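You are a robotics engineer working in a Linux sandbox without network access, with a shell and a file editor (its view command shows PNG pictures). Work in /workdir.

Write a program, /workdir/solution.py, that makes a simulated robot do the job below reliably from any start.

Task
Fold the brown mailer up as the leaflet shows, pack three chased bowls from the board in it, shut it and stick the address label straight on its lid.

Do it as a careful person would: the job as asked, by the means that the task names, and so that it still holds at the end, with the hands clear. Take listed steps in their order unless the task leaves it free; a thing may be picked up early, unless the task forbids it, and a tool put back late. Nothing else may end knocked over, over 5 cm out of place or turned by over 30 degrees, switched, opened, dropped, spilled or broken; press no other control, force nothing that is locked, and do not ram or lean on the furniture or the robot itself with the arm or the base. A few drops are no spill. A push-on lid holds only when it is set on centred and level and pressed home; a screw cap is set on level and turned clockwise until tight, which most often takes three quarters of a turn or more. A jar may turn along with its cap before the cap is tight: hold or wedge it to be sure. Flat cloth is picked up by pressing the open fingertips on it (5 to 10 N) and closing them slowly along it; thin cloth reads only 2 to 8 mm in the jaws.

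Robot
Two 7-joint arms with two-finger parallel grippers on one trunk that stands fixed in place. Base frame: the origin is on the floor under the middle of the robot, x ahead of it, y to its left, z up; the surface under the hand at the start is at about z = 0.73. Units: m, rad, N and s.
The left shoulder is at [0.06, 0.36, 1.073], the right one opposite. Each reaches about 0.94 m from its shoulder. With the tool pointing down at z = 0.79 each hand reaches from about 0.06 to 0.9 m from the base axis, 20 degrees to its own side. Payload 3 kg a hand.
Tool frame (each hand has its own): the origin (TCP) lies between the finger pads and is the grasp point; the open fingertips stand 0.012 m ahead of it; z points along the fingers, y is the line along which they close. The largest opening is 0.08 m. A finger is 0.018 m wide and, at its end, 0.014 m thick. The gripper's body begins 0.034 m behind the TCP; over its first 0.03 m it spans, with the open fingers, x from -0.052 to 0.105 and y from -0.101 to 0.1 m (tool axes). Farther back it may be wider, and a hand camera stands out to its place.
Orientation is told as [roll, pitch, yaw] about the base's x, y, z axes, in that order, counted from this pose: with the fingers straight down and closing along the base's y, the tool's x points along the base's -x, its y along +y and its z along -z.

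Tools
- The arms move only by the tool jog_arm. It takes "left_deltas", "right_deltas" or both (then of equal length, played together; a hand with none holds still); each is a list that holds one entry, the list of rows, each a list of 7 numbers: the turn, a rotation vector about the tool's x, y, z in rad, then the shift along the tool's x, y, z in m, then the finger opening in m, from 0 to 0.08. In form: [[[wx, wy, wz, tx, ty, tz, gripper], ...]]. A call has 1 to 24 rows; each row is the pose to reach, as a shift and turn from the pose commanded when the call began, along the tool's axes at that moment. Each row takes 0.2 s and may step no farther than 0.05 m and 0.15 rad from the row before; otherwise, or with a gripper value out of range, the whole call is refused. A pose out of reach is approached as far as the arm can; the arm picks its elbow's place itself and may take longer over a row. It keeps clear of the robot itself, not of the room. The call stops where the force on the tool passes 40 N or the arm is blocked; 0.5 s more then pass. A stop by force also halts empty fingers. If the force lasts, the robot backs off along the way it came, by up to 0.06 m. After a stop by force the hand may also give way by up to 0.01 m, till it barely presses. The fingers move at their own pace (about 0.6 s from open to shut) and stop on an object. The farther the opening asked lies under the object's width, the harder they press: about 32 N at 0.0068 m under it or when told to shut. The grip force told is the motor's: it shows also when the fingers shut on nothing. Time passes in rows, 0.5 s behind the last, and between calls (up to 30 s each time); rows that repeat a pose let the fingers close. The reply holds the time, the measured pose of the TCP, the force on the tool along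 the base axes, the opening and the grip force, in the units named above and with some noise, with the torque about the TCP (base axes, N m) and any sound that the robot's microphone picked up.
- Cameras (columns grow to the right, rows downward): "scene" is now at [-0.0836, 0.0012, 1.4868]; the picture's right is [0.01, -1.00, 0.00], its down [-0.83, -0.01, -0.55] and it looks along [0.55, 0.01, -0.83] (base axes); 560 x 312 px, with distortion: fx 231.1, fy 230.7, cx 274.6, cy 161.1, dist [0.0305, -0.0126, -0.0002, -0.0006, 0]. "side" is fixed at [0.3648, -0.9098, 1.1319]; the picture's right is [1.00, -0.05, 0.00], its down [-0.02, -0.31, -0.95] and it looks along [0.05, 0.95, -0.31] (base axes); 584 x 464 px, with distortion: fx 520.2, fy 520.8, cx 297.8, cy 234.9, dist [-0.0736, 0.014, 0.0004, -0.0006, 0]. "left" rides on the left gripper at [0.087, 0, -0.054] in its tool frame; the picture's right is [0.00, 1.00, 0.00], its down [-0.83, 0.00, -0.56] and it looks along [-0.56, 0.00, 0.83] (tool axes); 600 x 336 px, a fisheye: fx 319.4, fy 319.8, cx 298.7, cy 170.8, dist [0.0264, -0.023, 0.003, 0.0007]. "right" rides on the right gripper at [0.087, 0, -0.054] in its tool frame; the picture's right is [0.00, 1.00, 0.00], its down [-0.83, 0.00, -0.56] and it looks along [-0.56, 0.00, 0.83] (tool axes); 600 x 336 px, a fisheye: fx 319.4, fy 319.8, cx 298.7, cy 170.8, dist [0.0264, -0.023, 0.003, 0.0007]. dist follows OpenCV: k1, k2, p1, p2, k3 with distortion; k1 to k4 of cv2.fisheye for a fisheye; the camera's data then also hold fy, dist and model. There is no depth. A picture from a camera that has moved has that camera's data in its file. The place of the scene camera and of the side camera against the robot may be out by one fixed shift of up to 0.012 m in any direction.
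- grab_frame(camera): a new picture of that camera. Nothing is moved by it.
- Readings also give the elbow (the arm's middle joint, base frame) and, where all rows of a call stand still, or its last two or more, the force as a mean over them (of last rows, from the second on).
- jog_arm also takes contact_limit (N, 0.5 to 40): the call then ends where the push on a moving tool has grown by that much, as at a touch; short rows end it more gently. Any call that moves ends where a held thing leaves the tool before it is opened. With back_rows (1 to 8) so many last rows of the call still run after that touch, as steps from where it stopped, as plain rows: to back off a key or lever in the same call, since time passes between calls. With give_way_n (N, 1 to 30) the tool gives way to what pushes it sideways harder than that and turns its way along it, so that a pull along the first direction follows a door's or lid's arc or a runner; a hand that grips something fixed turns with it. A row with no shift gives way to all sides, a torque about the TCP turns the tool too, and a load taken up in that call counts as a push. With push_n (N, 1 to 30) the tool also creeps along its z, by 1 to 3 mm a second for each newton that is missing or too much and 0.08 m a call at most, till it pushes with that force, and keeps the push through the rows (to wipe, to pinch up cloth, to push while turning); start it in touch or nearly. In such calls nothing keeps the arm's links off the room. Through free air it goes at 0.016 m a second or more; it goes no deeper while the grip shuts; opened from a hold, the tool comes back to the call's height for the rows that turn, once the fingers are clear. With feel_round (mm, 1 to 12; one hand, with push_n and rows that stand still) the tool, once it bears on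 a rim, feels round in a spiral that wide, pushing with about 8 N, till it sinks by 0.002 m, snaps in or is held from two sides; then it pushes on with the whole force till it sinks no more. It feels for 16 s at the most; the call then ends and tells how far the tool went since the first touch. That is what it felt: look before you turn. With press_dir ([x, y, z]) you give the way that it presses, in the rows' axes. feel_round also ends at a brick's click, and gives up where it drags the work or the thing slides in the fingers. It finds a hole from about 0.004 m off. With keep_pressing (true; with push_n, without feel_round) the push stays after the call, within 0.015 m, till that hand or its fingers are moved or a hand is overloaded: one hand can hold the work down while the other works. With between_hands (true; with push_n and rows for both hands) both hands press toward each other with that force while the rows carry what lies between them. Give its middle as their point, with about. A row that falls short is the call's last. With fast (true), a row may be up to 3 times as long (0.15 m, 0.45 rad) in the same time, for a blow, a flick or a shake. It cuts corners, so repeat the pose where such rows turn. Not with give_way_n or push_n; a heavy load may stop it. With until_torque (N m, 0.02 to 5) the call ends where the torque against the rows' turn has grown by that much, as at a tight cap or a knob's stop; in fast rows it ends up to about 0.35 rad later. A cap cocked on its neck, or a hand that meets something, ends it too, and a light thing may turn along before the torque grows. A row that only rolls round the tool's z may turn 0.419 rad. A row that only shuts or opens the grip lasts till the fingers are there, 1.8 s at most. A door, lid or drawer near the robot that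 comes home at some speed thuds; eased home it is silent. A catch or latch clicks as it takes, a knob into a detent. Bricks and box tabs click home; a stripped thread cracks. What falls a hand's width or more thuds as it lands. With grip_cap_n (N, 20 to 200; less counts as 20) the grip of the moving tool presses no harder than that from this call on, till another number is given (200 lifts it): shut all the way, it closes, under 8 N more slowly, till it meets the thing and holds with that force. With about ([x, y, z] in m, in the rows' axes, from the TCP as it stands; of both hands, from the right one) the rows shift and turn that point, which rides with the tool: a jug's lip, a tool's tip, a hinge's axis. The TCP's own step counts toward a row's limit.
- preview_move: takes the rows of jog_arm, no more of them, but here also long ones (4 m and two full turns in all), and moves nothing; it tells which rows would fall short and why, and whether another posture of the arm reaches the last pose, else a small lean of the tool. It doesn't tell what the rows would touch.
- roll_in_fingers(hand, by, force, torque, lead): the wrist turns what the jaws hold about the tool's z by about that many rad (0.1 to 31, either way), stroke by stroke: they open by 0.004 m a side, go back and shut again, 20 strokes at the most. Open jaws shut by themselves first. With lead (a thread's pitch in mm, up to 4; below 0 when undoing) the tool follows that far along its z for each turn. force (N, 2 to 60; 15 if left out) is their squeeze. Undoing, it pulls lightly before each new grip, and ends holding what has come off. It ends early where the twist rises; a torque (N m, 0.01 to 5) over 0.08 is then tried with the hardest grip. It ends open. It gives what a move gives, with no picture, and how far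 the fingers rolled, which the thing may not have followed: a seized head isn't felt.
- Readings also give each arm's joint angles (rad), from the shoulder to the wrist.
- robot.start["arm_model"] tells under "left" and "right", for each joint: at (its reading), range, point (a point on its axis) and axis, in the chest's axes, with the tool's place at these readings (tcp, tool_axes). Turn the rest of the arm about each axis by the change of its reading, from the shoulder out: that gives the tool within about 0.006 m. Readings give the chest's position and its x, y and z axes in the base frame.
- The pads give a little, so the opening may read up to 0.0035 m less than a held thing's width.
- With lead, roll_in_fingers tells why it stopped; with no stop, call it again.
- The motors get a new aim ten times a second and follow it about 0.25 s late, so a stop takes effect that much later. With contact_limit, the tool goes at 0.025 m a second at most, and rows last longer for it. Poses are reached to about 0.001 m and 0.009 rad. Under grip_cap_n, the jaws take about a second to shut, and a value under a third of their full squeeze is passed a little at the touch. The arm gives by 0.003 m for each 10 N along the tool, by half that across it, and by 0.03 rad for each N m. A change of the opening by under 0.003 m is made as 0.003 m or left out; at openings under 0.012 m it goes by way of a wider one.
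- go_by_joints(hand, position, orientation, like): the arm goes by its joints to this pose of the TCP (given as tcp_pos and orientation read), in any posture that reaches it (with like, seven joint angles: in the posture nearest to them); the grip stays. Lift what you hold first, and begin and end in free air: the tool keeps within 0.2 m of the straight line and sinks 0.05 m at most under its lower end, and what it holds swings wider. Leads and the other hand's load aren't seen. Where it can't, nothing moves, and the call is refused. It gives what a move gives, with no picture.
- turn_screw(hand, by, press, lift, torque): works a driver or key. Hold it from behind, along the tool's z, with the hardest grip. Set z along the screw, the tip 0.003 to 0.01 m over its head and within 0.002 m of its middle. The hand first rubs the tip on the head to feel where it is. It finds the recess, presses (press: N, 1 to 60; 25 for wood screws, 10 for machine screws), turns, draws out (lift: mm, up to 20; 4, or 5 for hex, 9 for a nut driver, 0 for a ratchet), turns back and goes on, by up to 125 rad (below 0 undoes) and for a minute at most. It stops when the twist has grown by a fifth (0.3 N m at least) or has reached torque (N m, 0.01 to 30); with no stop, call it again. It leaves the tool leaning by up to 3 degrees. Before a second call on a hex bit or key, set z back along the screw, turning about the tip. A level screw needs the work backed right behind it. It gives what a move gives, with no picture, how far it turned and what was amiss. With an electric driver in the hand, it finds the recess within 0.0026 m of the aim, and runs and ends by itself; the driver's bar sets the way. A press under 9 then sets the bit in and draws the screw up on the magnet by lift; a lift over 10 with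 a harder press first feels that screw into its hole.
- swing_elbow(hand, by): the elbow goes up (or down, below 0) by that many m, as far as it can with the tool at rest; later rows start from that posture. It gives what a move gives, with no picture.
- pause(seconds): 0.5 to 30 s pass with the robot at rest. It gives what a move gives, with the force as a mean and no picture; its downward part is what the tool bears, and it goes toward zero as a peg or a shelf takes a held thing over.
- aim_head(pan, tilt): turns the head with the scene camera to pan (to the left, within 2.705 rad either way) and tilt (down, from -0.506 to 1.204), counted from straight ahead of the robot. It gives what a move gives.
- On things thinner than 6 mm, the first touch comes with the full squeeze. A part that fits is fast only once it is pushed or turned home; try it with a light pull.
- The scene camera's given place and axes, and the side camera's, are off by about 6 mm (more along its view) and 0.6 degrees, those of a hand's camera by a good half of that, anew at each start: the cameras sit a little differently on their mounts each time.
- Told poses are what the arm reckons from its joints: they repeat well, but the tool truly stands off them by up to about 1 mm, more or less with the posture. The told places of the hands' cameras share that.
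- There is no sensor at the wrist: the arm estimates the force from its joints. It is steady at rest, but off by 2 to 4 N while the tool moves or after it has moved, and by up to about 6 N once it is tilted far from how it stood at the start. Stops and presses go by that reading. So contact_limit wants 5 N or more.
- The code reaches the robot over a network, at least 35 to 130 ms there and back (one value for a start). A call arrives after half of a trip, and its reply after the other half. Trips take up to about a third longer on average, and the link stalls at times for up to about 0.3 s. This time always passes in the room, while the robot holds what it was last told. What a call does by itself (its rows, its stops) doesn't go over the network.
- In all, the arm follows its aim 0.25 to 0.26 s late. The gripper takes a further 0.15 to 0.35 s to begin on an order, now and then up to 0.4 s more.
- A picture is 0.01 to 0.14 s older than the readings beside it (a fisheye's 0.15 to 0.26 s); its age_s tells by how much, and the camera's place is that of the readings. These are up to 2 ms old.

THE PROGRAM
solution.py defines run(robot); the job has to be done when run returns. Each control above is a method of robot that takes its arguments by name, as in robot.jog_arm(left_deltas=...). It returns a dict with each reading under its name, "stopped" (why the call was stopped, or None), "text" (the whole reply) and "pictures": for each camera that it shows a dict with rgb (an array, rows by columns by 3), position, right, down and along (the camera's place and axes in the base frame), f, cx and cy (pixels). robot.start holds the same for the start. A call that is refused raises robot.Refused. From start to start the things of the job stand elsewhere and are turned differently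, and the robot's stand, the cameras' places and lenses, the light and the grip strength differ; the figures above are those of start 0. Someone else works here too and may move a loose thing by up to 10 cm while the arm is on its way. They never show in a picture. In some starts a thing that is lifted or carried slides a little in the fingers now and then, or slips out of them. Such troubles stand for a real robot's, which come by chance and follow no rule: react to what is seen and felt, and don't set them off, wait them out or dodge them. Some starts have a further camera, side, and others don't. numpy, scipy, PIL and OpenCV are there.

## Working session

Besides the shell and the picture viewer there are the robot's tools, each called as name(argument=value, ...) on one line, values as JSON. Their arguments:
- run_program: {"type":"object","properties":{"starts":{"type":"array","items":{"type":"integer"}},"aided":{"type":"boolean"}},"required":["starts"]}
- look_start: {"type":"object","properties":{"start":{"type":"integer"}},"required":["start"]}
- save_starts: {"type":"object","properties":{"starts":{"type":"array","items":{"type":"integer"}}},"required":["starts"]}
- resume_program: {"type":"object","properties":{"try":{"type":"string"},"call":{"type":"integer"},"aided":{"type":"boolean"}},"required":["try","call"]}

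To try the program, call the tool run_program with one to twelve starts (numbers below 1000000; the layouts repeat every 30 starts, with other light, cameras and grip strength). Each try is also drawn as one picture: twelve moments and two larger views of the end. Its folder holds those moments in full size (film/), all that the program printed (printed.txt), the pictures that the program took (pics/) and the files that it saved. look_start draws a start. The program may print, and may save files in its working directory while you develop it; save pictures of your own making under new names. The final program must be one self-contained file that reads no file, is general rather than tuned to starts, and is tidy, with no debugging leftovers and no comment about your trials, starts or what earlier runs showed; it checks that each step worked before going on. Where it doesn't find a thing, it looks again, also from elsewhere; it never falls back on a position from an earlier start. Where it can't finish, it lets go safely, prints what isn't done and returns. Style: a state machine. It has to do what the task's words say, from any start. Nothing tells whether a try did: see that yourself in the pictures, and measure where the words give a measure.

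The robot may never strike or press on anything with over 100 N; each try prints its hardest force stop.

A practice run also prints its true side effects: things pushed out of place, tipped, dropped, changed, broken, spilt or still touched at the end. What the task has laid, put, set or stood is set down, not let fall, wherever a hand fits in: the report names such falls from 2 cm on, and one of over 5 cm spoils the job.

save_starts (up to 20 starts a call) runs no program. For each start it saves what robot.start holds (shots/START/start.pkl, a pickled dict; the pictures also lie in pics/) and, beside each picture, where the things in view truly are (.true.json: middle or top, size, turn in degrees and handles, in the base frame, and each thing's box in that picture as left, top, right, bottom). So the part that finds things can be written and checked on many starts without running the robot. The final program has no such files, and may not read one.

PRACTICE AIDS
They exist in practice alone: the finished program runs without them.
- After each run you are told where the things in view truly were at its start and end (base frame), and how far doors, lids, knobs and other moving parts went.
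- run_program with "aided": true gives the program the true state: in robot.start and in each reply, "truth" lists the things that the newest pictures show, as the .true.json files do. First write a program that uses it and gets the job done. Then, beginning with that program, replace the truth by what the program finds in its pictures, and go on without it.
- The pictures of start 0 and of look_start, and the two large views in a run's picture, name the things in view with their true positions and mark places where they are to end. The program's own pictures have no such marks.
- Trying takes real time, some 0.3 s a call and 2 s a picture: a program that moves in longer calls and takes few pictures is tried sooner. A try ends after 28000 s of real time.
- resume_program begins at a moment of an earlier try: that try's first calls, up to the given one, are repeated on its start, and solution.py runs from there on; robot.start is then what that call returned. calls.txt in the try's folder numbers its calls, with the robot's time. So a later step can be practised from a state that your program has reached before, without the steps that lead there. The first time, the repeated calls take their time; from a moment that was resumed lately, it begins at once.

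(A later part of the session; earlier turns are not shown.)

```bash
cd /workdir; ls; ls src dev; cat src/a_geo.py
```

```text
cam.py
dev
geo.py
pics
runs
shots
solution.py
src
start0
v
dev:
chk.py
e1.py
e10.py
e11.py
e12.py
e13.py
e14.py
e2.py
e3.py
e4.py
e5.py
e6.py
e7.py
e8.py
e9.py
lib0.py
mk
opt_ear.py

src:
a_geo.py
"""Folds a roll-end mailer, packs three bowls in it, shuts it and labels it.

Lengths are in mm and angles in degrees, except where the robot's own calls are made.
The mailer's frame has its origin on the table under the middle of the base, X toward
the right side wall, Y toward the lid and Z up.
"""
import cv2
import numpy as np
from scipy import ndimage, optimize
from scipy.spatial.transform import Rotation

LEFT, RIGHT = -1, 1
HAND = {LEFT: "left", RIGHT: "right"}
EX, EY, EZ = np.eye(3)


def vec(*values):
    return np.array(values, float)


def sin(angle):
    return np.sin(np.radians(angle))


def cos(angle):
    return np.cos(np.radians(angle))


def turn(axis, angle):
    return Rotation.from_rotvec(np.radians(angle) * np.asarray(axis, float)).as_matrix()


def wrap(angle):
    return (angle + 180) % 360 - 180


def steps(first, last, size):
    """Evenly spaced values after `first` up to `last`, at most `size` apart."""
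    return np.linspace(first, last, int(np.ceil(abs(last - first) / size - 1e-9)) + 1)[1:]


class Pose:
    """A rigid placement; `a @ b` chains two, `a(points)` places points."""

    def __init__(self, p=(0, 0, 0), R=np.eye(3)):
        self.p, self.R = np.array(p, float), R

    def __matmul__(self, other):
        return Pose(self(other.p), self.R @ other.R)

    def __call__(self, points):
        return np.asarray(points, float) @ self.R.T + self.p

    def inverse(self):
        return Pose(-self.R.T @ self.p, self.R.T)

    def shifted(self, *shift):
        return Pose(self.p + shift, self.R)


def hinge(point, axis, angle):
    R = turn(axis, angle)
    return Pose(point - R @ np.asarray(point, float), R)


# ---------------------------------------------------------------- the hand

TIP = 11.7                      # how far the fingertips stand ahead of the TCP
DOWN = np.diag([1.0, -1.0, -1.0])


def attitude(side, heading, lean=0.0, toward=0.0):
    """Axes of a hand that points down with its camera toward `heading` and whose wrist
    then leans toward `toward`. Headings count from outward (0) to backward (90)."""
    if side == LEFT:
        heading, toward = 180 - heading, 180 - toward
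    return turn((-sin(toward), cos(toward), 0), lean) @ turn(EZ, heading) @ DOWN


def place(point, R, on_tool=(0, 0, TIP)):
    """The tool pose with axes R that brings the tool's point `on_tool` to `point`."""
    return Pose(np.asarray(point, float) - R @ np.asarray(on_tool, float), R)


def hand_boxes(opening):
    """The gripper as boxes (low corner, high corner) in its tool frame, fingertips first."""
    half = opening / 2
    boxes = []
    for reach, top, end in ((14, -9, TIP), (19, -19, -9), (26, -34, -19)):
        boxes += [((-9, half, top), (9, half + reach, end)), ((-9, -half - reach, top), (9, -half, end))]
    boxes += [((-20, -102, -70), (20, 102, -34)), ((-26, -102, -108), (26, 102, -70)),
              ((-52, -16, -80), (-20, 16, -44)), ((20, -7, -85), (80, 7, -58)),
              ((76, -14, -82), (108, 14, -47)), ((-42, -42, -270), (42, 42, -108))]
    return np.array(boxes, float)


# ---------------------------------------------------------------- the blank

CARD = 3.0
MID = CARD / 2                  # the creases lie in the middle of the card
HALF_DEPTH, HALF_WIDTH = 59.0, 103.2
FRONT_HEIGHT, WALL_HEIGHT = 52.5, 53.2
WALL_TOP, INNER_HEIGHT = 6.7, 51.4
LID_DEPTH, TUCK_DEPTH = 114.4, 47.4
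EAR_X, WING_X, WING_DEPTH = 100.0, 92.0, 44.0
LID_Y = HALF_DEPTH + WALL_HEIGHT
TUCK_Y = LID_Y + LID_DEPTH


def blank():
    """Panels of the flat blank: name -> (parent, point on its crease, crease axis, outline)."""
    def mirrored(half):
        return half + [(-x, y) for x, y in half[::-1]]

    def arc(x, y, radius, first, last, count):
        return [(x + radius * cos(a), y + radius * sin(a)) for a in np.linspace(first, last, count)]

    edge, end = -HALF_DEPTH - FRONT_HEIGHT, TUCK_Y + TUCK_DEPTH
    panels = {
        "base": (None, (0, 0), EX, mirrored([(HALF_WIDTH, -HALF_DEPTH), (HALF_WIDTH, HALF_DEPTH)])),
        "front": ("base", (0, -HALF_DEPTH), -EX,
                  mirrored(arc(0, edge, 10, 80, 0, 5) + [(EAR_X, edge), (EAR_X, -HALF_DEPTH)])),
        "back": ("base", (0, HALF_DEPTH), EX, mirrored([(EAR_X, HALF_DEPTH), (EAR_X, LID_Y)])),
        "lid": ("back", (0, LID_Y), EX, mirrored([(WING_X, LID_Y), (WING_X, TUCK_Y)])),
        "tuck": ("lid", (0, TUCK_Y), EX, mirrored([(88, TUCK_Y)] + arc(68, end - 20, 20, 0, 90, 6))),
    }
    top_x = HALF_WIDTH + WALL_HEIGHT
    inner_x = top_x + WALL_TOP
    end_x = inner_x + INNER_HEIGHT
    ear = [(EAR_X, 62), (155, 62), (155, 95), (132, 109), (EAR_X, 110)]
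    wing = [(WING_X, 114), (107, 120), (120, 131), (130, 146), (136, 164), (136, 204), (WING_X, 220)]
    inner = [(inner_x, -56.5), (end_x, -53.5), (end_x, -42), (end_x + 3, -42), (end_x + 3, -20), (end_x, -20)]
    inner += [(x, -y) for x, y in inner[::-1]]
    for side, name in HAND.items():
        def add(part, parent, x, outline):
            panels[f"{name} {part}"] = (parent, (side * x, 0), -side * EY, [(side * u, v) for u, v in outline])

        add("front ear", "front", EAR_X, [(x, -y) for x, y in ear])
        add("back ear", "back", EAR_X, ear)
        add("wing", "lid", WING_X, wing)
        add("outer", "base", HALF_WIDTH, [(HALF_WIDTH, -60.5), (top_x, -60.5), (top_x, 60.5), (HALF_WIDTH, 60.5)])
        add("top", f"{name} outer", top_x, [(top_x, -58), (inner_x, -58), (inner_x, 58), (top_x, 58)])
        add("inner", f"{name} top", inner_x, inner)
    return {name: (parent, vec(*point, MID), axis, np.array([(x, y, MID) for x, y in outline]))
            for name, (parent, point, axis, outline) in panels.items()}


PANELS = blank()


def fold(angles):
    """For each panel, the pose that takes it from the flat blank to these crease angles."""
    poses = {}
    for name, (parent, point, axis, _) in PANELS.items():
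        poses[name] = poses[parent] @ hinge(point, axis, angles.get(name, 0.0)) if parent else Pose()
    return poses


def part(side, name):
    return f"{HAND[side]} {name}"
```

```bash
cd /workdir; cat dev/lib0.py; cat dev/chk.py; cat cam.py; cat mk
```

```text
import numpy as np, cv2, json, pickle
from scipy.spatial.transform import Rotation as Rot
np.set_printoptions(precision=1,suppress=True,linewidth=200)
R0=np.diag([-1.,1,-1])
def ori2R(o): return Rot.from_euler('xyz',o).as_matrix()@R0
def R2ori(R): return Rot.from_matrix(R@R0).as_euler('xyz')
def rot(axis,deg):
    a={'x':[1,0,0],'y':[0,1,0],'z':[0,0,1]}.get(axis,axis) if isinstance(axis,str) else axis
    a=np.array(a,float); return Rot.from_rotvec(a/np.linalg.norm(a)*np.radians(deg)).as_matrix()
def V(*a): return np.array(a,float)
CAM=np.array([0.087,0,-0.054])
def look_pose(campos,target,up):
    a=np.array(target,float)-campos; a/=np.linalg.norm(a)
    d=-np.array(up,float); d-=a*(d@a); d/=np.linalg.norm(d)
    r=np.cross(d,a)
    C=np.array([[0,1,0],[-0.8271,0,-0.5619],[-0.5619,0,0.8271]]).T
    R=np.stack([r,d,a],1)@C.T
    return campos-R@CAM,R
def short(n): return ''.join(w[0] for w in n[13:].split()).upper() if 'lid'!=n[13:] else 'LID'
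class Bot:
    def __init__(s,robot):
        s.r=robot; s.last=robot.start; s.cmd={}; s.n=0; s.truth={}
        for h in('left','right'): s.sync(h); 
        s.grip={h:float(np.clip(s.last[h+'_gripper_width'],0,0.08)) for h in('left','right')}
        s.note(robot.start)
    def note(s,r):
        for t in r.get('truth') or []: s.truth[t['name']]=t
    def pose(s,h): return np.array(s.last[h+'_tcp_pos']),ori2R(s.last[h+'_orientation'])
    def sync(s,h): s.cmd[h]=s.pose(h)
    def force(s,h): return np.array(s.last[h+'_contact_force'])
    def path(s,h,wps,step,astep):
        p,R=s.cmd[h]; g=s.grip[h]; out=[]
        for w in wps:
            p1=p if w[0] is None else np.array(w[0],float); R1=R if w[1] is None else w[1]
            g=w[2] if len(w)>2 and w[2] is not None else g
            rv=Rot.from_matrix(R.T@R1).as_rotvec()
            n=max(1,int(np.ceil(max(np.linalg.norm(p1-p)/step,np.linalg.norm(rv)/astep)-1e-6)))
            for i in range(1,n+1): out.append((p+(p1-p)*i/n,R@Rot.from_rotvec(rv*i/n).as_matrix(),g))
            p,R=p1,R1
        return out
    def move(s,left=None,right=None,step=0.045,astep=0.14,**kw):
        P={h:s.path(h,w,step,astep) for h,w in(('left',left),('right',right)) if w is not None}
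        n=max(len(v) for v in P.values())
        for v in P.values(): v+= [v[-1]]*(n-len(v))
        for i in range(0,n,24):
            a={}
            for h,v in P.items():
                p0,Rr=s.cmd[h]
                a[h+'_deltas']=[[list(map(float,np.r_[Rot.from_matrix(Rr.T@R).as_rotvec(),Rr.T@(p-p0),g])) for p,R,g in v[i:i+24]]]
            r=s.r.jog_arm(**a,**kw); s.last=r; s.note(r); s.extra(r)
            for h,v in P.items():
                e=v[i:i+24][-1]; s.cmd[h]=e[:2]; s.grip[h]=e[2]
                if r['stopped'] or 'push_n' in kw or 'give_way_n' in kw or h+' hand out of reach' in r['text']: s.sync(h)
            if r['stopped'] or 'out of reach' in r['text']: break
        return r
    def extra(s,r):
        for l in r['text'].split('\n'):
            if not l.startswith(('time','left_','right_','chest','head','left joints allow','right joints allow','stopped in row','stops so far')): print('   !!',l[:300])
    def show(s,tag,hs=('left','right')):
        o=f'[{tag}] t={s.last["time"]}'
        for h in hs:
            p,R=s.pose(h); e=(p-s.cmd[h][0])*1000; ea=np.degrees(Rot.from_matrix(R@s.cmd[h][1].T).as_rotvec())
            o+=f' | {h[0]} p={p*1000} e={e} ea={ea} F={s.force(h)} w={s.last[h+"_gripper_width"]*1000:.1f}'
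        if s.last['stopped']: o+=' STOP '+str(s.last['stopped'])[:70]
        print(o)
    def shot(s,cam,name=None):
        g=s.r.grab_frame(camera=cam); s.note(g)
        if name: cv2.imwrite(name+'.png',g['pictures'][cam]['rgb'][...,::-1]); pickle.dump(g,open(name+'.pkl','wb'))
        return g
    def angles(s,cam='scene',name=None):
        g=s.shot(cam,name)
        o=[]
        for t in g.get('truth') or []:
            if 'now' in t and abs(t['now'])>0.4: o.append(short(t['name'])+'=%.1f'%t['now'])
            if t['name']=='brown mailer': o.append(f"M={t['centre']},{t['yaw']},{t['tilt']}")
        print('    ',name or '',' '.join(o))
def O(cam,laz=0,lean=0):
    R=rot('z',cam)@np.diag([1.,-1,-1])
    if lean: R=rot([-np.sin(np.radians(laz)),np.cos(np.radians(laz)),0],lean)@R
    return R
class MB(Bot):
    """poses in the mailer frame, mm"""
    def frame(s,x=None,y=None,yaw=None):
        if x is None:
            t=s.truth['brown mailer']; x,y,yaw=t['centre'][0],t['centre'][1],t['yaw']
        s.o=V(x,y,0.73); s.A=rot('z',yaw)
    def W(s,q,R,tip=(0,0,12),g=None):
        return (s.o+s.A@(V(*q)-R@V(*tip))/1000,s.A@R,None if g is None else g/1000)
    def at(s,h,tip=(0,0,12)):
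        p,R=s.pose(h); return s.A.T@((p-s.o)*1000+R@V(*tip))
    def sh(s,tag,*hs):
        o=f'[{tag}]'
        for h in hs:
            p,R=s.pose(h); e=s.A.T@(p-s.cmd[h][0])*1000
            o+=f' {h[0]} tip={s.at(h)} e={e} F={s.A.T@s.force(h)} w={s.last[h+"_gripper_width"]*1000:.1f}'
        if s.last['stopped']: o+=' STOP '+str(s.last['stopped'])[14:60]
        print(o)

# ---- dev only: clearance checks
def _poly_pts(P,d=3.0):
    xy=P[:,:2]; lo=xy.min(0); hi=xy.max(0); out=[]
    for a,b in zip(xy,np.roll(xy,-1,0)):
        n=max(2,int(np.linalg.norm(b-a)/d)); out+=list(np.linspace(a,b,n,endpoint=False))
    for x in np.arange(lo[0]+3,hi[0],6):
        for y in np.arange(lo[1]+3,hi[1],6):
            if cv2.pointPolygonTest(xy.astype(np.float32),(float(x),float(y)),False)>0: out.append((x,y))
    out=np.array(out); return np.c_[out,np.full(len(out),MID)]
PPTS={n:_poly_pts(v[3]) for n,v in PANELS.items()}
BOXN=['tip','tip','fin','fin','fin2','fin2','body','body2','block','stalk','cam','wrist']
def box_sdf(P,B):
    c=(B[:,0]+B[:,1])/2; h=(B[:,1]-B[:,0])/2
    q=np.abs(P[:,None,:]-c)-h
    d=np.linalg.norm(np.maximum(q,0),axis=2)+np.minimum(q.max(2),0)
    q=np.stack([np.hypot(P[:,0],P[:,1])-44,q[:,-1,2]],1)
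    d[:,-1]=np.linalg.norm(np.maximum(q,0),axis=1)+np.minimum(q.max(1),0)
    return d
_hp={}
def hand_pts(w):
    w=round(w)
    if w not in _hp:
        out=[];lab=[]
        for i,(lo,hi) in enumerate(hand_boxes(w)[:-1]):
            g=np.stack(np.meshgrid(*[np.linspace(a,b,max(2,int((b-a)/9)+1)) for a,b in zip(lo,hi)],indexing='ij'),-1).reshape(-1,3)
            e=((np.abs(g-lo)<1e-6)|(np.abs(g-hi)<1e-6)).sum(1)>=2
            out+=list(g[e]); lab+=[i]*e.sum()
        for z in np.linspace(-108,-270,10):
            for a in range(0,360,24): out.append((44*cos(a),44*sin(a),z)); lab.append(11)
        _hp[w]=(np.array(out),np.array(lab))
    return _hp[w]
def hh(A,wa,B,wb):
    best=(1e9,'')
    for (A,wa,B,wb,sw) in ((A,wa,B,wb,0),(B,wb,A,wa,1)):
        P,l=hand_pts(wa); d=box_sdf((B.inverse()@A)(P),hand_boxes(wb)); i,j=np.unravel_index(d.argmin(),d.shape)
        n=(BOXN[l[i]],BOXN[j])
        if d[i,j]<best[0]: best=(d[i,j],'/'.join(n[::-1] if sw else n))
    return best
def hcard(T,w,angles,frame=Pose(),skip=()):
    """clearance of each panel to the hand; fingers are ignored on the panels in skip"""
    F=fold(angles); out={}; B=hand_boxes(w); Ti=T.inverse()@frame
    for n in PANELS:
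        d=box_sdf((Ti@F[n])(PPTS[n]),B).min(0)-MID
        if n in skip: d[:6]=1e3
        out[n]=(d.min(),BOXN[d.argmin()])
    return out
def worst(d,k=2):
    return ' '.join(f'{n}:{v[1]}={v[0]:.0f}' for n,v in sorted(d.items(),key=lambda t:t[1][0])[:k])
def henv(T,w):
    P,l=hand_pts(w); Q=T(P); m=l>=2
    lo=Q[m][:,2].min(); low=Q[Q[:,2]<85]; low2=Q[Q[:,2]<38]
    return lo,(low[:,0].min(),low[:,0].max()) if len(low) else (0,0),(low2[:,0].min(),low2[:,0].max()) if len(low2) else (0,0)
import numpy as np, cv2
def project(c,P):
    P=np.asarray(P,float)-c['position']
    X=P@c['right'];Y=P@c['down'];Z=P@c['along']
    d=c['dist']
    if c['model']=='fisheye':
        r=np.hypot(X,Y)+1e-12; th=np.arctan2(r,Z); t2=th*th
        td=th*(1+t2*(d[0]+t2*(d[1]+t2*(d[2]+t2*d[3]))))
        x=X/r*td;y=Y/r*td
    else:
        x=X/Z;y=Y/Z;r2=x*x+y*y
        k=1+r2*(d[0]+r2*(d[1]+r2*d[4]))
        x,y=x*k+2*d[2]*x*y+d[3]*(r2+2*x*x), y*k+d[2]*(r2+2*y*y)+2*d[3]*x*y
    return np.stack([c['f']*x+c['cx'],c['fy']*y+c['cy']],-1)
def ortho(c,o,ex,ey,xr,yr,res):
    xs=np.arange(xr[0],xr[1],res); ys=np.arange(yr[1],yr[0],-res)
    P=np.asarray(o)+xs[None,:,None]*np.asarray(ex)+ys[:,None,None]*np.asarray(ey)
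    uv=project(c,P).astype(np.float32)
    return cv2.remap(c['rgb'],uv[...,0],uv[...,1],cv2.INTER_CUBIC)
def grid(im,xr,yr,res,step=10,major=50):
    im=im[...,::-1].copy()
    for x in range(int(np.ceil(xr[0]*1000/step))*step,int(xr[1]*1000),step):
        u=int(round((x/1000-xr[0])/res)); cv2.line(im,(u,0),(u,im.shape[0] if x%major==0 else 10),(255,255,0),1)
        if x%(2*step)==0: cv2.putText(im,str(x),(u-14,24),0,0.4,(0,255,255),1)
    for y in range(int(np.ceil(yr[0]*1000/step))*step,int(yr[1]*1000),step):
        v=int(round((yr[1]-y/1000)/res)); cv2.line(im,(0,v),(im.shape[1] if y%major==0 else 10,v),(255,255,0),1)
        if y%(2*step)==0: cv2.putText(im,str(y),(12,v+4),0,0.4,(0,255,255),1)
    return imcat: mk: No such file or directory
```

```bash
cd /workdir; ls runs/003_start0 runs/003_start0/pics | head -60; cat dev/mk; cat dev/e10.py; cat shots/19/pics/000_scene.true.json | head -c 3000
```

```text
runs/003_start0:
away.pkl
away.png
blank0.pkl
blank0.png
blank2.pkl
blank2.png
blank3.pkl
blank3.png
blank4.pkl
blank4.png
bowl0.pkl
bowl0.png
bowl1.pkl
bowl1.png
calls.txt
film
film.png
label0.pkl
label0.png
label1.pkl
label1.png
label2.pkl
label2.png
leaf0.pkl
leaf0.png
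leaf2.pkl
leaf2.png
leaf3.pkl
leaf3.png
leaf4.pkl
leaf4.png
leaf5.pkl
leaf5.png
leaf6.pkl
leaf6.png
leaf7.pkl
leaf7.png
leaf8.pkl
leaf8.png
pics
printed.txt
solution.py

runs/003_start0/pics:
000_left.json
000_left.png
000_right.json
000_right.png
000_scene.json
000_scene.png
000_side.json
000_side.png
003_left.json
003_left.png
006_right.json
006_right.png
011_right.json
011_right.png
015_right.json
#!/bin/bash
cd /workdir/dev; cat "$@" > ../solution.py; python3 -c "import ast;ast.parse(open('../solution.py').read())"
def run(robot):
    b=MB(robot); b.frame(); W=b.W
    Rr=O(0)
    r=b.move(left=[W((-200,-100,200),O(-90),g=0)],right=[W((0,40,150),Rr,g=0)])
    b.move(right=[W((0,40,8),Rr)]); b.move(right=[W((0,40,-2),Rr)],step=0.003)
    b.move(right=[W((0,-15,-2),Rr)],step=0.008); b.move(right=[W((0,-15,30),Rr)]); b.angles('right'); b.frame()
    Rr=O(65,65,30)
    b.move(right=[W((5,15,15),Rr)]); b.move(right=[W((5,15,0),Rr)],step=0.003); b.sh('hold','right');b.angles('right'); b.frame()
    R=O(-90,-100,30); X=-28; tip=(-9,0,12)
    def at(a,r=44):
        a=np.radians(a); return W((X,-59-r*np.cos(a)-1.5*np.sin(a),1.5+r*np.sin(a)-1.5*np.cos(a)+(4 if a>2.2 else 0)),R,tip)
    b.move(left=[W((X,-125,100),R,tip),W((X,-125,-8),R,tip),at(-12)]); b.angles('left','u0')
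    def fw(t):
        b.angles('left',t)
    cur=-12
    for a,back in [(75,15),(90,25),(110,35),(130,45),(150,55),(165,60),(178,60)]:
        b.move(left=[at(x) for x in np.linspace(cur,a,int((a-cur)/12)+2)[1:]]); b.sh(f'push{a}','left'); fw(f'p{a}')
        b.move(left=[at(x) for x in np.linspace(a,back,int((a-back)/12)+2)[1:]]); cur=back
        fw(f'r{a}')
        if a in(130,178): robot.pause(seconds=20); fw('wait')
{"time_s": 0.0, "things": [{"name": "brown mailer", "centre": [0.546, 0.001, 0.731], "size": [0.206, 0.118, 0.003], "yaw": -90.0, "tilt": 0, "foot_top_z": [0.73, 0.733], "box": [250, 169, 307, 196]}, {"name": "chased bowl", "centre": [0.619, 0.35, 0.751], "size": [0.054, 0.054, 0.022], "yaw": -71.0, "tilt": 0, "foot_top_z": [0.74, 0.762], "box": [184, 155, 199, 167]}, {"name": "brown mailer inside", "top": [0.55, 0.001, 0.733], "size": [0.162, 0.091], "yaw": -90.0}, {"name": "chased bowl", "centre": [0.529, 0.318, 0.751], "size": [0.054, 0.054, 0.022], "yaw": -71.0, "tilt": 0, "foot_top_z": [0.74, 0.762], "box": [186, 172, 201, 185]}, {"name": "chased bowl", "centre": [0.709, 0.381, 0.751], "size": [0.054, 0.054, 0.022], "yaw": -71.0, "tilt": 0, "foot_top_z": [0.74, 0.762], "box": [183, 139, 196, 150]}, {"name": "address label", "centre": [0.528, -0.323, 0.805], "size": [0.06, 0.08, 0.0], "yaw": -92.0, "tilt": 0, "foot_top_z": [0.804, 0.806], "box": [360, 168, 382, 186]}, {"name": "brown mailer right front ear", "centre": [0.462, -0.125, 0.731], "handles": [[0.466, -0.146, 0.731]], "moves": "turns", "axis": [-1.0, 0.0, 0.0], "pivot": [0.46, -0.099, 0.731], "now": -0.0, "shut_open": [90.0, 0.0], "box": [306, 196, 321, 207]}, {"name": "brown mailer front wall", "centre": [0.461, 0.001, 0.731], "moves": "turns", "axis": [0.0, 1.0, 0.0], "pivot": [0.487, 0.001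, 0.731], "now": 0.0, "shut_open": [90.0, 0.0], "box": [249, 193, 307, 208]}, {"name": "brown mailer right outer wall", "centre": [0.546, -0.129, 0.731], "moves": "turns", "axis": [-1.0, 0.0, 0.0], "pivot": [0.546, -0.102, 0.731], "now": -0.0, "shut_open": [90.0, 0.0], "box": [305, 171, 321, 196]}, {"name": "brown mailer right wall top", "centre": [0.546, -0.159, 0.731], "moves": "turns", "axis": [-1.0, 0.0, 0.0], "pivot": [0.546, -0.155, 0.731], "now": 0.0, "shut_open": [90.0, 0.0], "box": [319, 172, 323, 196]}, {"name": "brown mailer right inner wall", "centre": [0.546, -0.188, 0.731], "handles": [[0.546, -0.207, 0.731]], "moves": "turns", "axis": [-1.0, 0.0, 0.0], "pivot": [0.546, -0.162, 0.731], "now": 0.0, "shut_open": [90.0, 0.0], "box": [320, 172, 337, 196]}, {"name": "brown mailer right back ear", "centre": [0.631, -0.125, 0.731], "handles": [[0.627, -0.146, 0.731]], "moves": "turns", "axis": [-1.0, 0.0, 0.0], "pivot": [0.633, -0.099, 0.731], "now": 0.0, "shut_open": [90.0, 0.0], "box": [304, 162, 318, 171]}, {"name": "brown mailer back wall", "centre": [0.632, 0.001, 0.731], "moves": "turns", "axis": [0.0, -1.0, 0.0], "pivot": [0.605, 0.001, 0.731], "now": -0.0, "shut_open": [90.0, 0.0], "box": [254, 159, 304, 171]}, {"name": "brown mailer left front ear", "centre": [0.462, 0.127, 0.731], "handles": [[0.466, 0.148, 0.731]], "moves": "turns", "axis": [1.0, 0.0, 0.0], "pivot": [0.46, 0.101, 0.731], "now": -0.0, "shut_open": [90.0, 0.0], "box": [235, 193, 251, 205]}, {"name": "brown mailer left outer wall", "centre": [0.546, 0.131, 0.731], "moves": "turns", "axis": [1.0, 0.0, 0.0], "pivot"
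```

look_start(start=19)

```text
time: 0.0
left_tcp_pos: [0.4869, 0.3408, 1.0586]
left_orientation: [-0.002, 0.004, 0.002]
left_contact_force: [0.0, 0.0, 0.0]
left_wrist_torque: [0.0, 0.0, 0.0]
left_gripper_width: 0.08
left_finger_force: 0.1
left_joint angles: [0.026, -0.347, 0.017, 2.473, 0.009, 1.018, 0.04]
left_elbow: [0.03, 0.359, 1.398]
right_tcp_pos: [0.4799, -0.0715, 0.9928]
right_orientation: [0.0, 0.0, 0.0]
right_contact_force: [0.0, 0.0, 0.0]
right_wrist_torque: [0.0, 0.0, 0.0]
right_gripper_width: 0.08
right_finger_force: 0.1
right_joint angles: [0.524, -0.014, 0.079, 2.304, 0.002, 0.853, 0.6]
right_elbow: [0.124, -0.3159, 1.3899]
chest position: [-0.0002, 0.0001, 1.0731]
chest axes: [[1.0, 0.0004, 0.0], [-0.0004, 1.0, 0.0], [0.0, 0.0, 1.0]]
head pan, tilt: [0.044, 0.826]
pictures: runs/021_start19/pics/000_scene.png, runs/021_start19/pics/000_right.png, runs/021_start19/pics/000_left.png, runs/021_start19/pics/000_side.png
```

View /workdir/runs/021_start19/pics/000_scene.png

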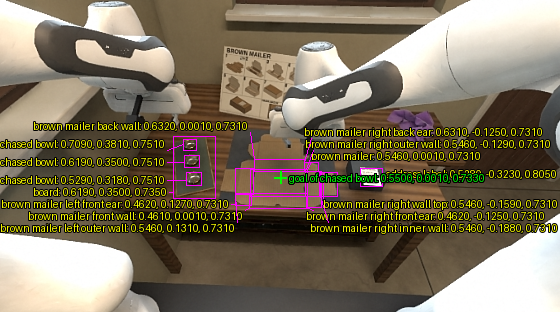

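View /workdir/runs/003_start0/blank2.png

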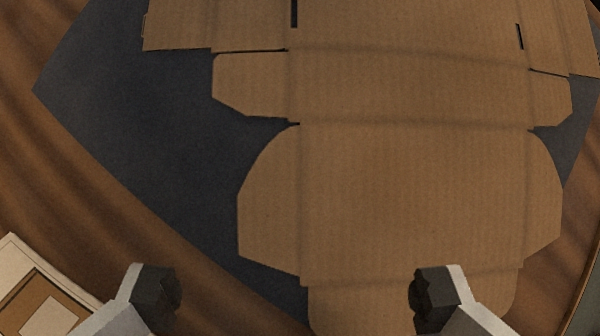

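View /workdir/v/m.png

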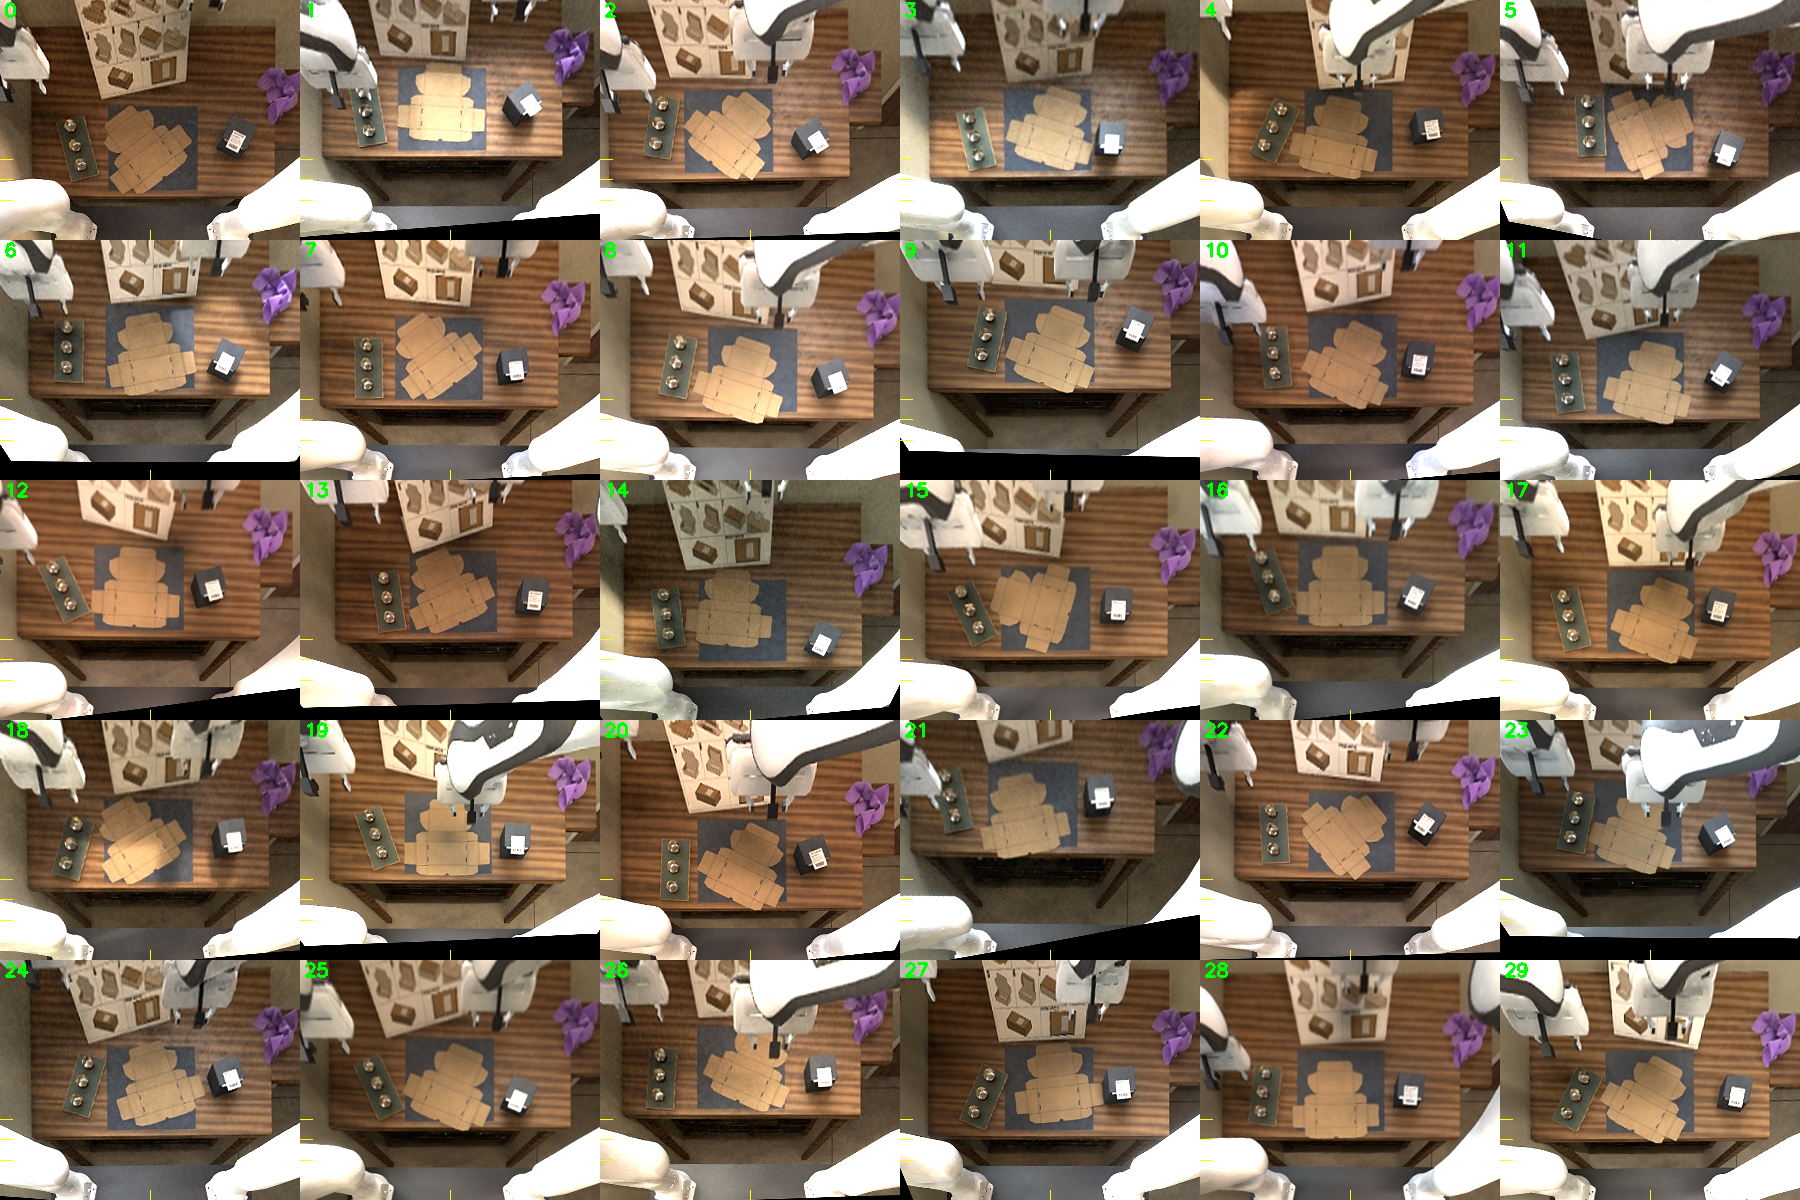

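```bash
cd /workdir; grep -l "push178" runs/*/printed.txt | xargs -I{} sh -c 'echo {}; cut -c1-170 {}'; grep -n "155" runs/01*/printed.txt | cut -c1-200 | head -20
```

```text
runs/016_start19/printed.txt
      M=[0.498, 0.003, 0.731],-90.0,0
[hold] r tip=[ 5.2 14.2  7. ] e=[ 0.2 -0.8  7. ] F=[ 4.6 -5.7 21.1] w=0.0
      M=[0.498, 0.003, 0.731],-90.0,0
     u0 M=[0.502, 0.003, 0.731],-90.0,0 FW=0.6
[push75] l tip=[-27.8 -80.7  37.8] e=[-0.1 -1.  -1.4] F=[-1.3 -7.3 -1.7] w=0.0
     p75 M=[0.503, 0.003, 0.731],-90.0,0 FW=69.3
     r75 M=[0.503, 0.003, 0.731],-90.0,0 FW=32.5
[push90] l tip=[-28.  -69.6  41.3] e=[-0.3 -1.3  0.2] F=[-1.  -6.8  0.1] w=0.0
     p90 M=[0.503, 0.003, 0.731],-90.0,0 FW=84.1
     r90 M=[0.503, 0.003, 0.731],-90.0,0 FW=40.4
[push110] l tip=[-27.4 -53.7  38.9] e=[ 0.3 -0.5 -0. ] F=[-0.9 -5.9  1.5] w=0.0
     p110 M=[0.503, 0.003, 0.731],-90.0,0 FW=104.6
     r110 M=[0.503, 0.003, 0.731],-90.0,0 FW=51.5
[push130] l tip=[-28.2 -40.9  34.6] e=[-0.4 -1.2 -1.1] F=[-3.4 -8.1 -1.6] w=0.0
     p130 M=[0.504, 0.003, 0.732],-91.0,0 FW=120.7
     r130 M=[0.504, 0.003, 0.731],-91.0,0 FW=60.4
     wait M=[0.504, 0.003, 0.731],-91.0,0 FW=60.4
[push150] l tip=[-27.3 -30.7  26.6] e=[ 0.4 -1.2  2.2] F=[-0.  -8.2  6.6] w=0.0
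     p150 M=[0.504, 0.003, 0.731],-91.0,0 FW=137.7 LFE=-5.5 RFE=-5.5
     r150 M=[0.504, 0.003, 0.731],-91.0,0 FW=69.7 LFE=-0.8 RFE=-0.8
[push165] l tip=[-27.9 -26.4  22.2] e=[-0.1 -1.9  8.2] F=[  0.2 -10.3  20.8] w=0.0
     p165 M=[0.504, 0.003, 0.731],-91.0,0 FW=145.6 LFE=-22.1 RFE=-22.1
     r165 M=[0.504, 0.003, 0.731],-91.0,0 FW=75.8 LFE=-9.4 RFE=-9.4
[push178] l tip=[-28.4 -24.3  22.6] e=[0. 0. 0.] F=[-1.6 -4.7  5.8] w=0.1 STOP  10 (left hand): the force on the tool passed 
     p178 M=[0.507, 0.005, 0.731],-92.0,0 FW=143.5 LFE=-23.8 RFE=-23.8
     r178 M=[0.508, 0.005, 0.731],-92.0,0 FW=80.3 LFE=-13.6 RFE=-13.6
     wait M=[0.508, 0.005, 0.731],-92.0,0 FW=80.3 LFE=-13.6 RFE=-13.6
```

```bash
cd /workdir; python3 - <<'E'
import pickle
s=pickle.load(open('shots/19/start.pkl','rb'))
print(s.keys()); print(s['arm_model']['left']); print({k:v for k,v in s['pictures']['left'].items() if k!='rgb'})
E
cat dev/e11.py | head -40
```

```text
dict_keys(['stopped', 'text', 'time', 'left_tcp_pos', 'left_orientation', 'left_contact_force', 'left_wrist_torque', 'left_gripper_width', 'left_finger_force', 'left_joint angles', 'left_elbow', 'right_tcp_pos', 'right_orientation', 'right_contact_force', 'right_wrist_torque', 'right_gripper_width', 'right_finger_force', 'right_joint angles', 'right_elbow', 'chest position', 'chest axes', 'head pan, tilt', 'pictures', 'arm_model'])
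{'at': [0.02688, -0.34715, 0.01658, 2.47313, 0.0089, 1.01823, 0.03944], 'range': [[-2.86234, 2.86234], [-1.72788, 1.72788], [-2.86234, 2.86234], [0.10472, 3.03687], [-2.86234, 2.86234], [-0.57596, 3.12414], [-3.64774, 2.07694]], 'point': [[0.06, 0.36, 0.0], [0.06, 0.36, 0.0], [-0.0475, 0.3629, 0.2971], [0.03, 0.3594, 0.3252], [0.3995, 0.3444, 0.1929], [0.3995, 0.3444, 0.1929], [0.4872, 0.3409, 0.0857]], 'axis': [[0.0, 0.0, -1.0], [0.027, 0.9996, 0.0], [0.3402, -0.0092, -0.9403], [0.0426, 0.9991, 0.0057], [-0.8492, 0.0332, 0.527], [0.0379, 0.9993, -0.0019], [0.0026, 0.0018, 1.0]], 'slides': [False, False, False, False, False, False, False], 'tcp': [0.4869, 0.3407, -0.0143], 'tool_axes': [[-1.0, -0.0015, 0.0026], [-0.0015, 1.0, -0.0018], [-0.0026, -0.0018, -1.0]]}
{'position': array([0.4024, 0.3416, 1.1083]), 'right': array([-0.0039,  1.    , -0.003 ]), 'down': array([0.8286, 0.0049, 0.5597]), 'along': array([ 5.597e-01, -2.000e-04, -8.286e-01]), 'f': 319.4, 'cx': 298.7, 'cy': 170.8, 'fy': 319.8, 'dist': array([ 0.0264, -0.023 ,  0.003 ,  0.0007]), 'model': 'fisheye', 'age_s': 0.174}
def run(robot):
    b=MB(robot); b.frame(); W=b.W
    Rr=O(0)
    r=b.move(left=[W((-200,-100,200),O(-90),g=0)],right=[W((0,40,150),Rr,g=0)])
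    b.move(right=[W((0,40,8),Rr)]); b.move(right=[W((0,40,-2),Rr)],step=0.003)
    b.move(right=[W((0,-15,-2),Rr)],step=0.008); b.move(right=[W((0,-15,30),Rr)]); b.angles('right'); b.frame()
    Rr=O(65,65,30)
    b.move(right=[W((5,15,15),Rr)]); b.move(right=[W((5,15,1),Rr)],step=0.003); b.sh('hold','right');b.angles('right'); b.frame()
    R=O(-90,-100,30); X=-28; tip=(-9,0,12)
    def at(a,r=44):
        a=np.radians(a); return W((X,-59-r*np.cos(a)-1.5*np.sin(a),1.5+r*np.sin(a)-1.5*np.cos(a)+(4 if a>2.2 else 0)),R,tip)
    b.move(left=[W((X,-125,100),R,tip),W((X,-125,-8),R,tip),at(-12)])
    cur=-12
    for a,back,wait in [(90,25,0),(90,25,0),(90,25,0),(90,25,25),(90,25,0)]:
        b.move(left=[at(x) for x in np.linspace(cur,a,int((a-cur)/12)+2)[1:]]); robot.pause(seconds=0.5+wait); b.angles('left')
        b.move(left=[at(x) for x in np.linspace(a,back,int((a-back)/12)+2)[1:]]); cur=back
        b.angles('left')
    # reverse: press the wall back down from inside
    b.move(left=[W((X,-130,20),R,tip),W((X,-130,90),R,tip)])
    R=O(-90,-110,15); tip=(9,0,12)
    def back(a,r=42):
        a=np.radians(a); return W((X-20,-59-r*np.cos(a)+1.5*np.sin(a),1.5+r*np.sin(a)+1.5*np.cos(a)),R,(-9,0,12))
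    b.move(left=[W((X-20,-80,90),R,(-9,0,12)),back(60)])
    for a in (30,20,10,0,-10):
        b.move(left=[back(x) for x in np.linspace(60,a,6)]); robot.pause(seconds=0.5); b.sh('rev','left'); b.angles('left')
        b.move(left=[back(x) for x in np.linspace(a,60,6)]); b.angles('left')
    b.move(left=[W((-200,-100,200),O(-90))],right=[W((5,15,200),Rr)])
    # clearance probes
    for nm,Rr,Rl,off in [('YY out',O(0),O(180),(0,0)),('XX front',O(-90),O(-90),(0,0)),('rY lX',O(0),O(-90),(0,0)),('rY lX dy60',O(0),O(-90),(60,0)),('YY lean30',O(0,0,30),O(180,180,30),(0,0)),('YY lean15',O(0,0,15),O(180,180,15),(0,0)),('rY30 lX',O(0,0,30),O(-90),(0,0)),('rY30 lX dy60',O(0,0,30),O(-90),(60,0)),('rY30 lX15 dy60',O(0,0,30),O(-90,180,15),(60,0))]:
        b.move(left=[W((-280,off[0],200+off[1]),Rl)],right=[W((60,0,200),Rr)])
        p0,R0_=b.cmd['left']
        rows=[list(map(float,np.r_[0,0,0,R0_.T@(b.A@V(d/1000,0,0)),0])) for d in np.linspace(15,360,24)]
        r=robot.preview_move(left_deltas=[rows])
        print(nm,r['text'][:330].replace('\n',' '))
```

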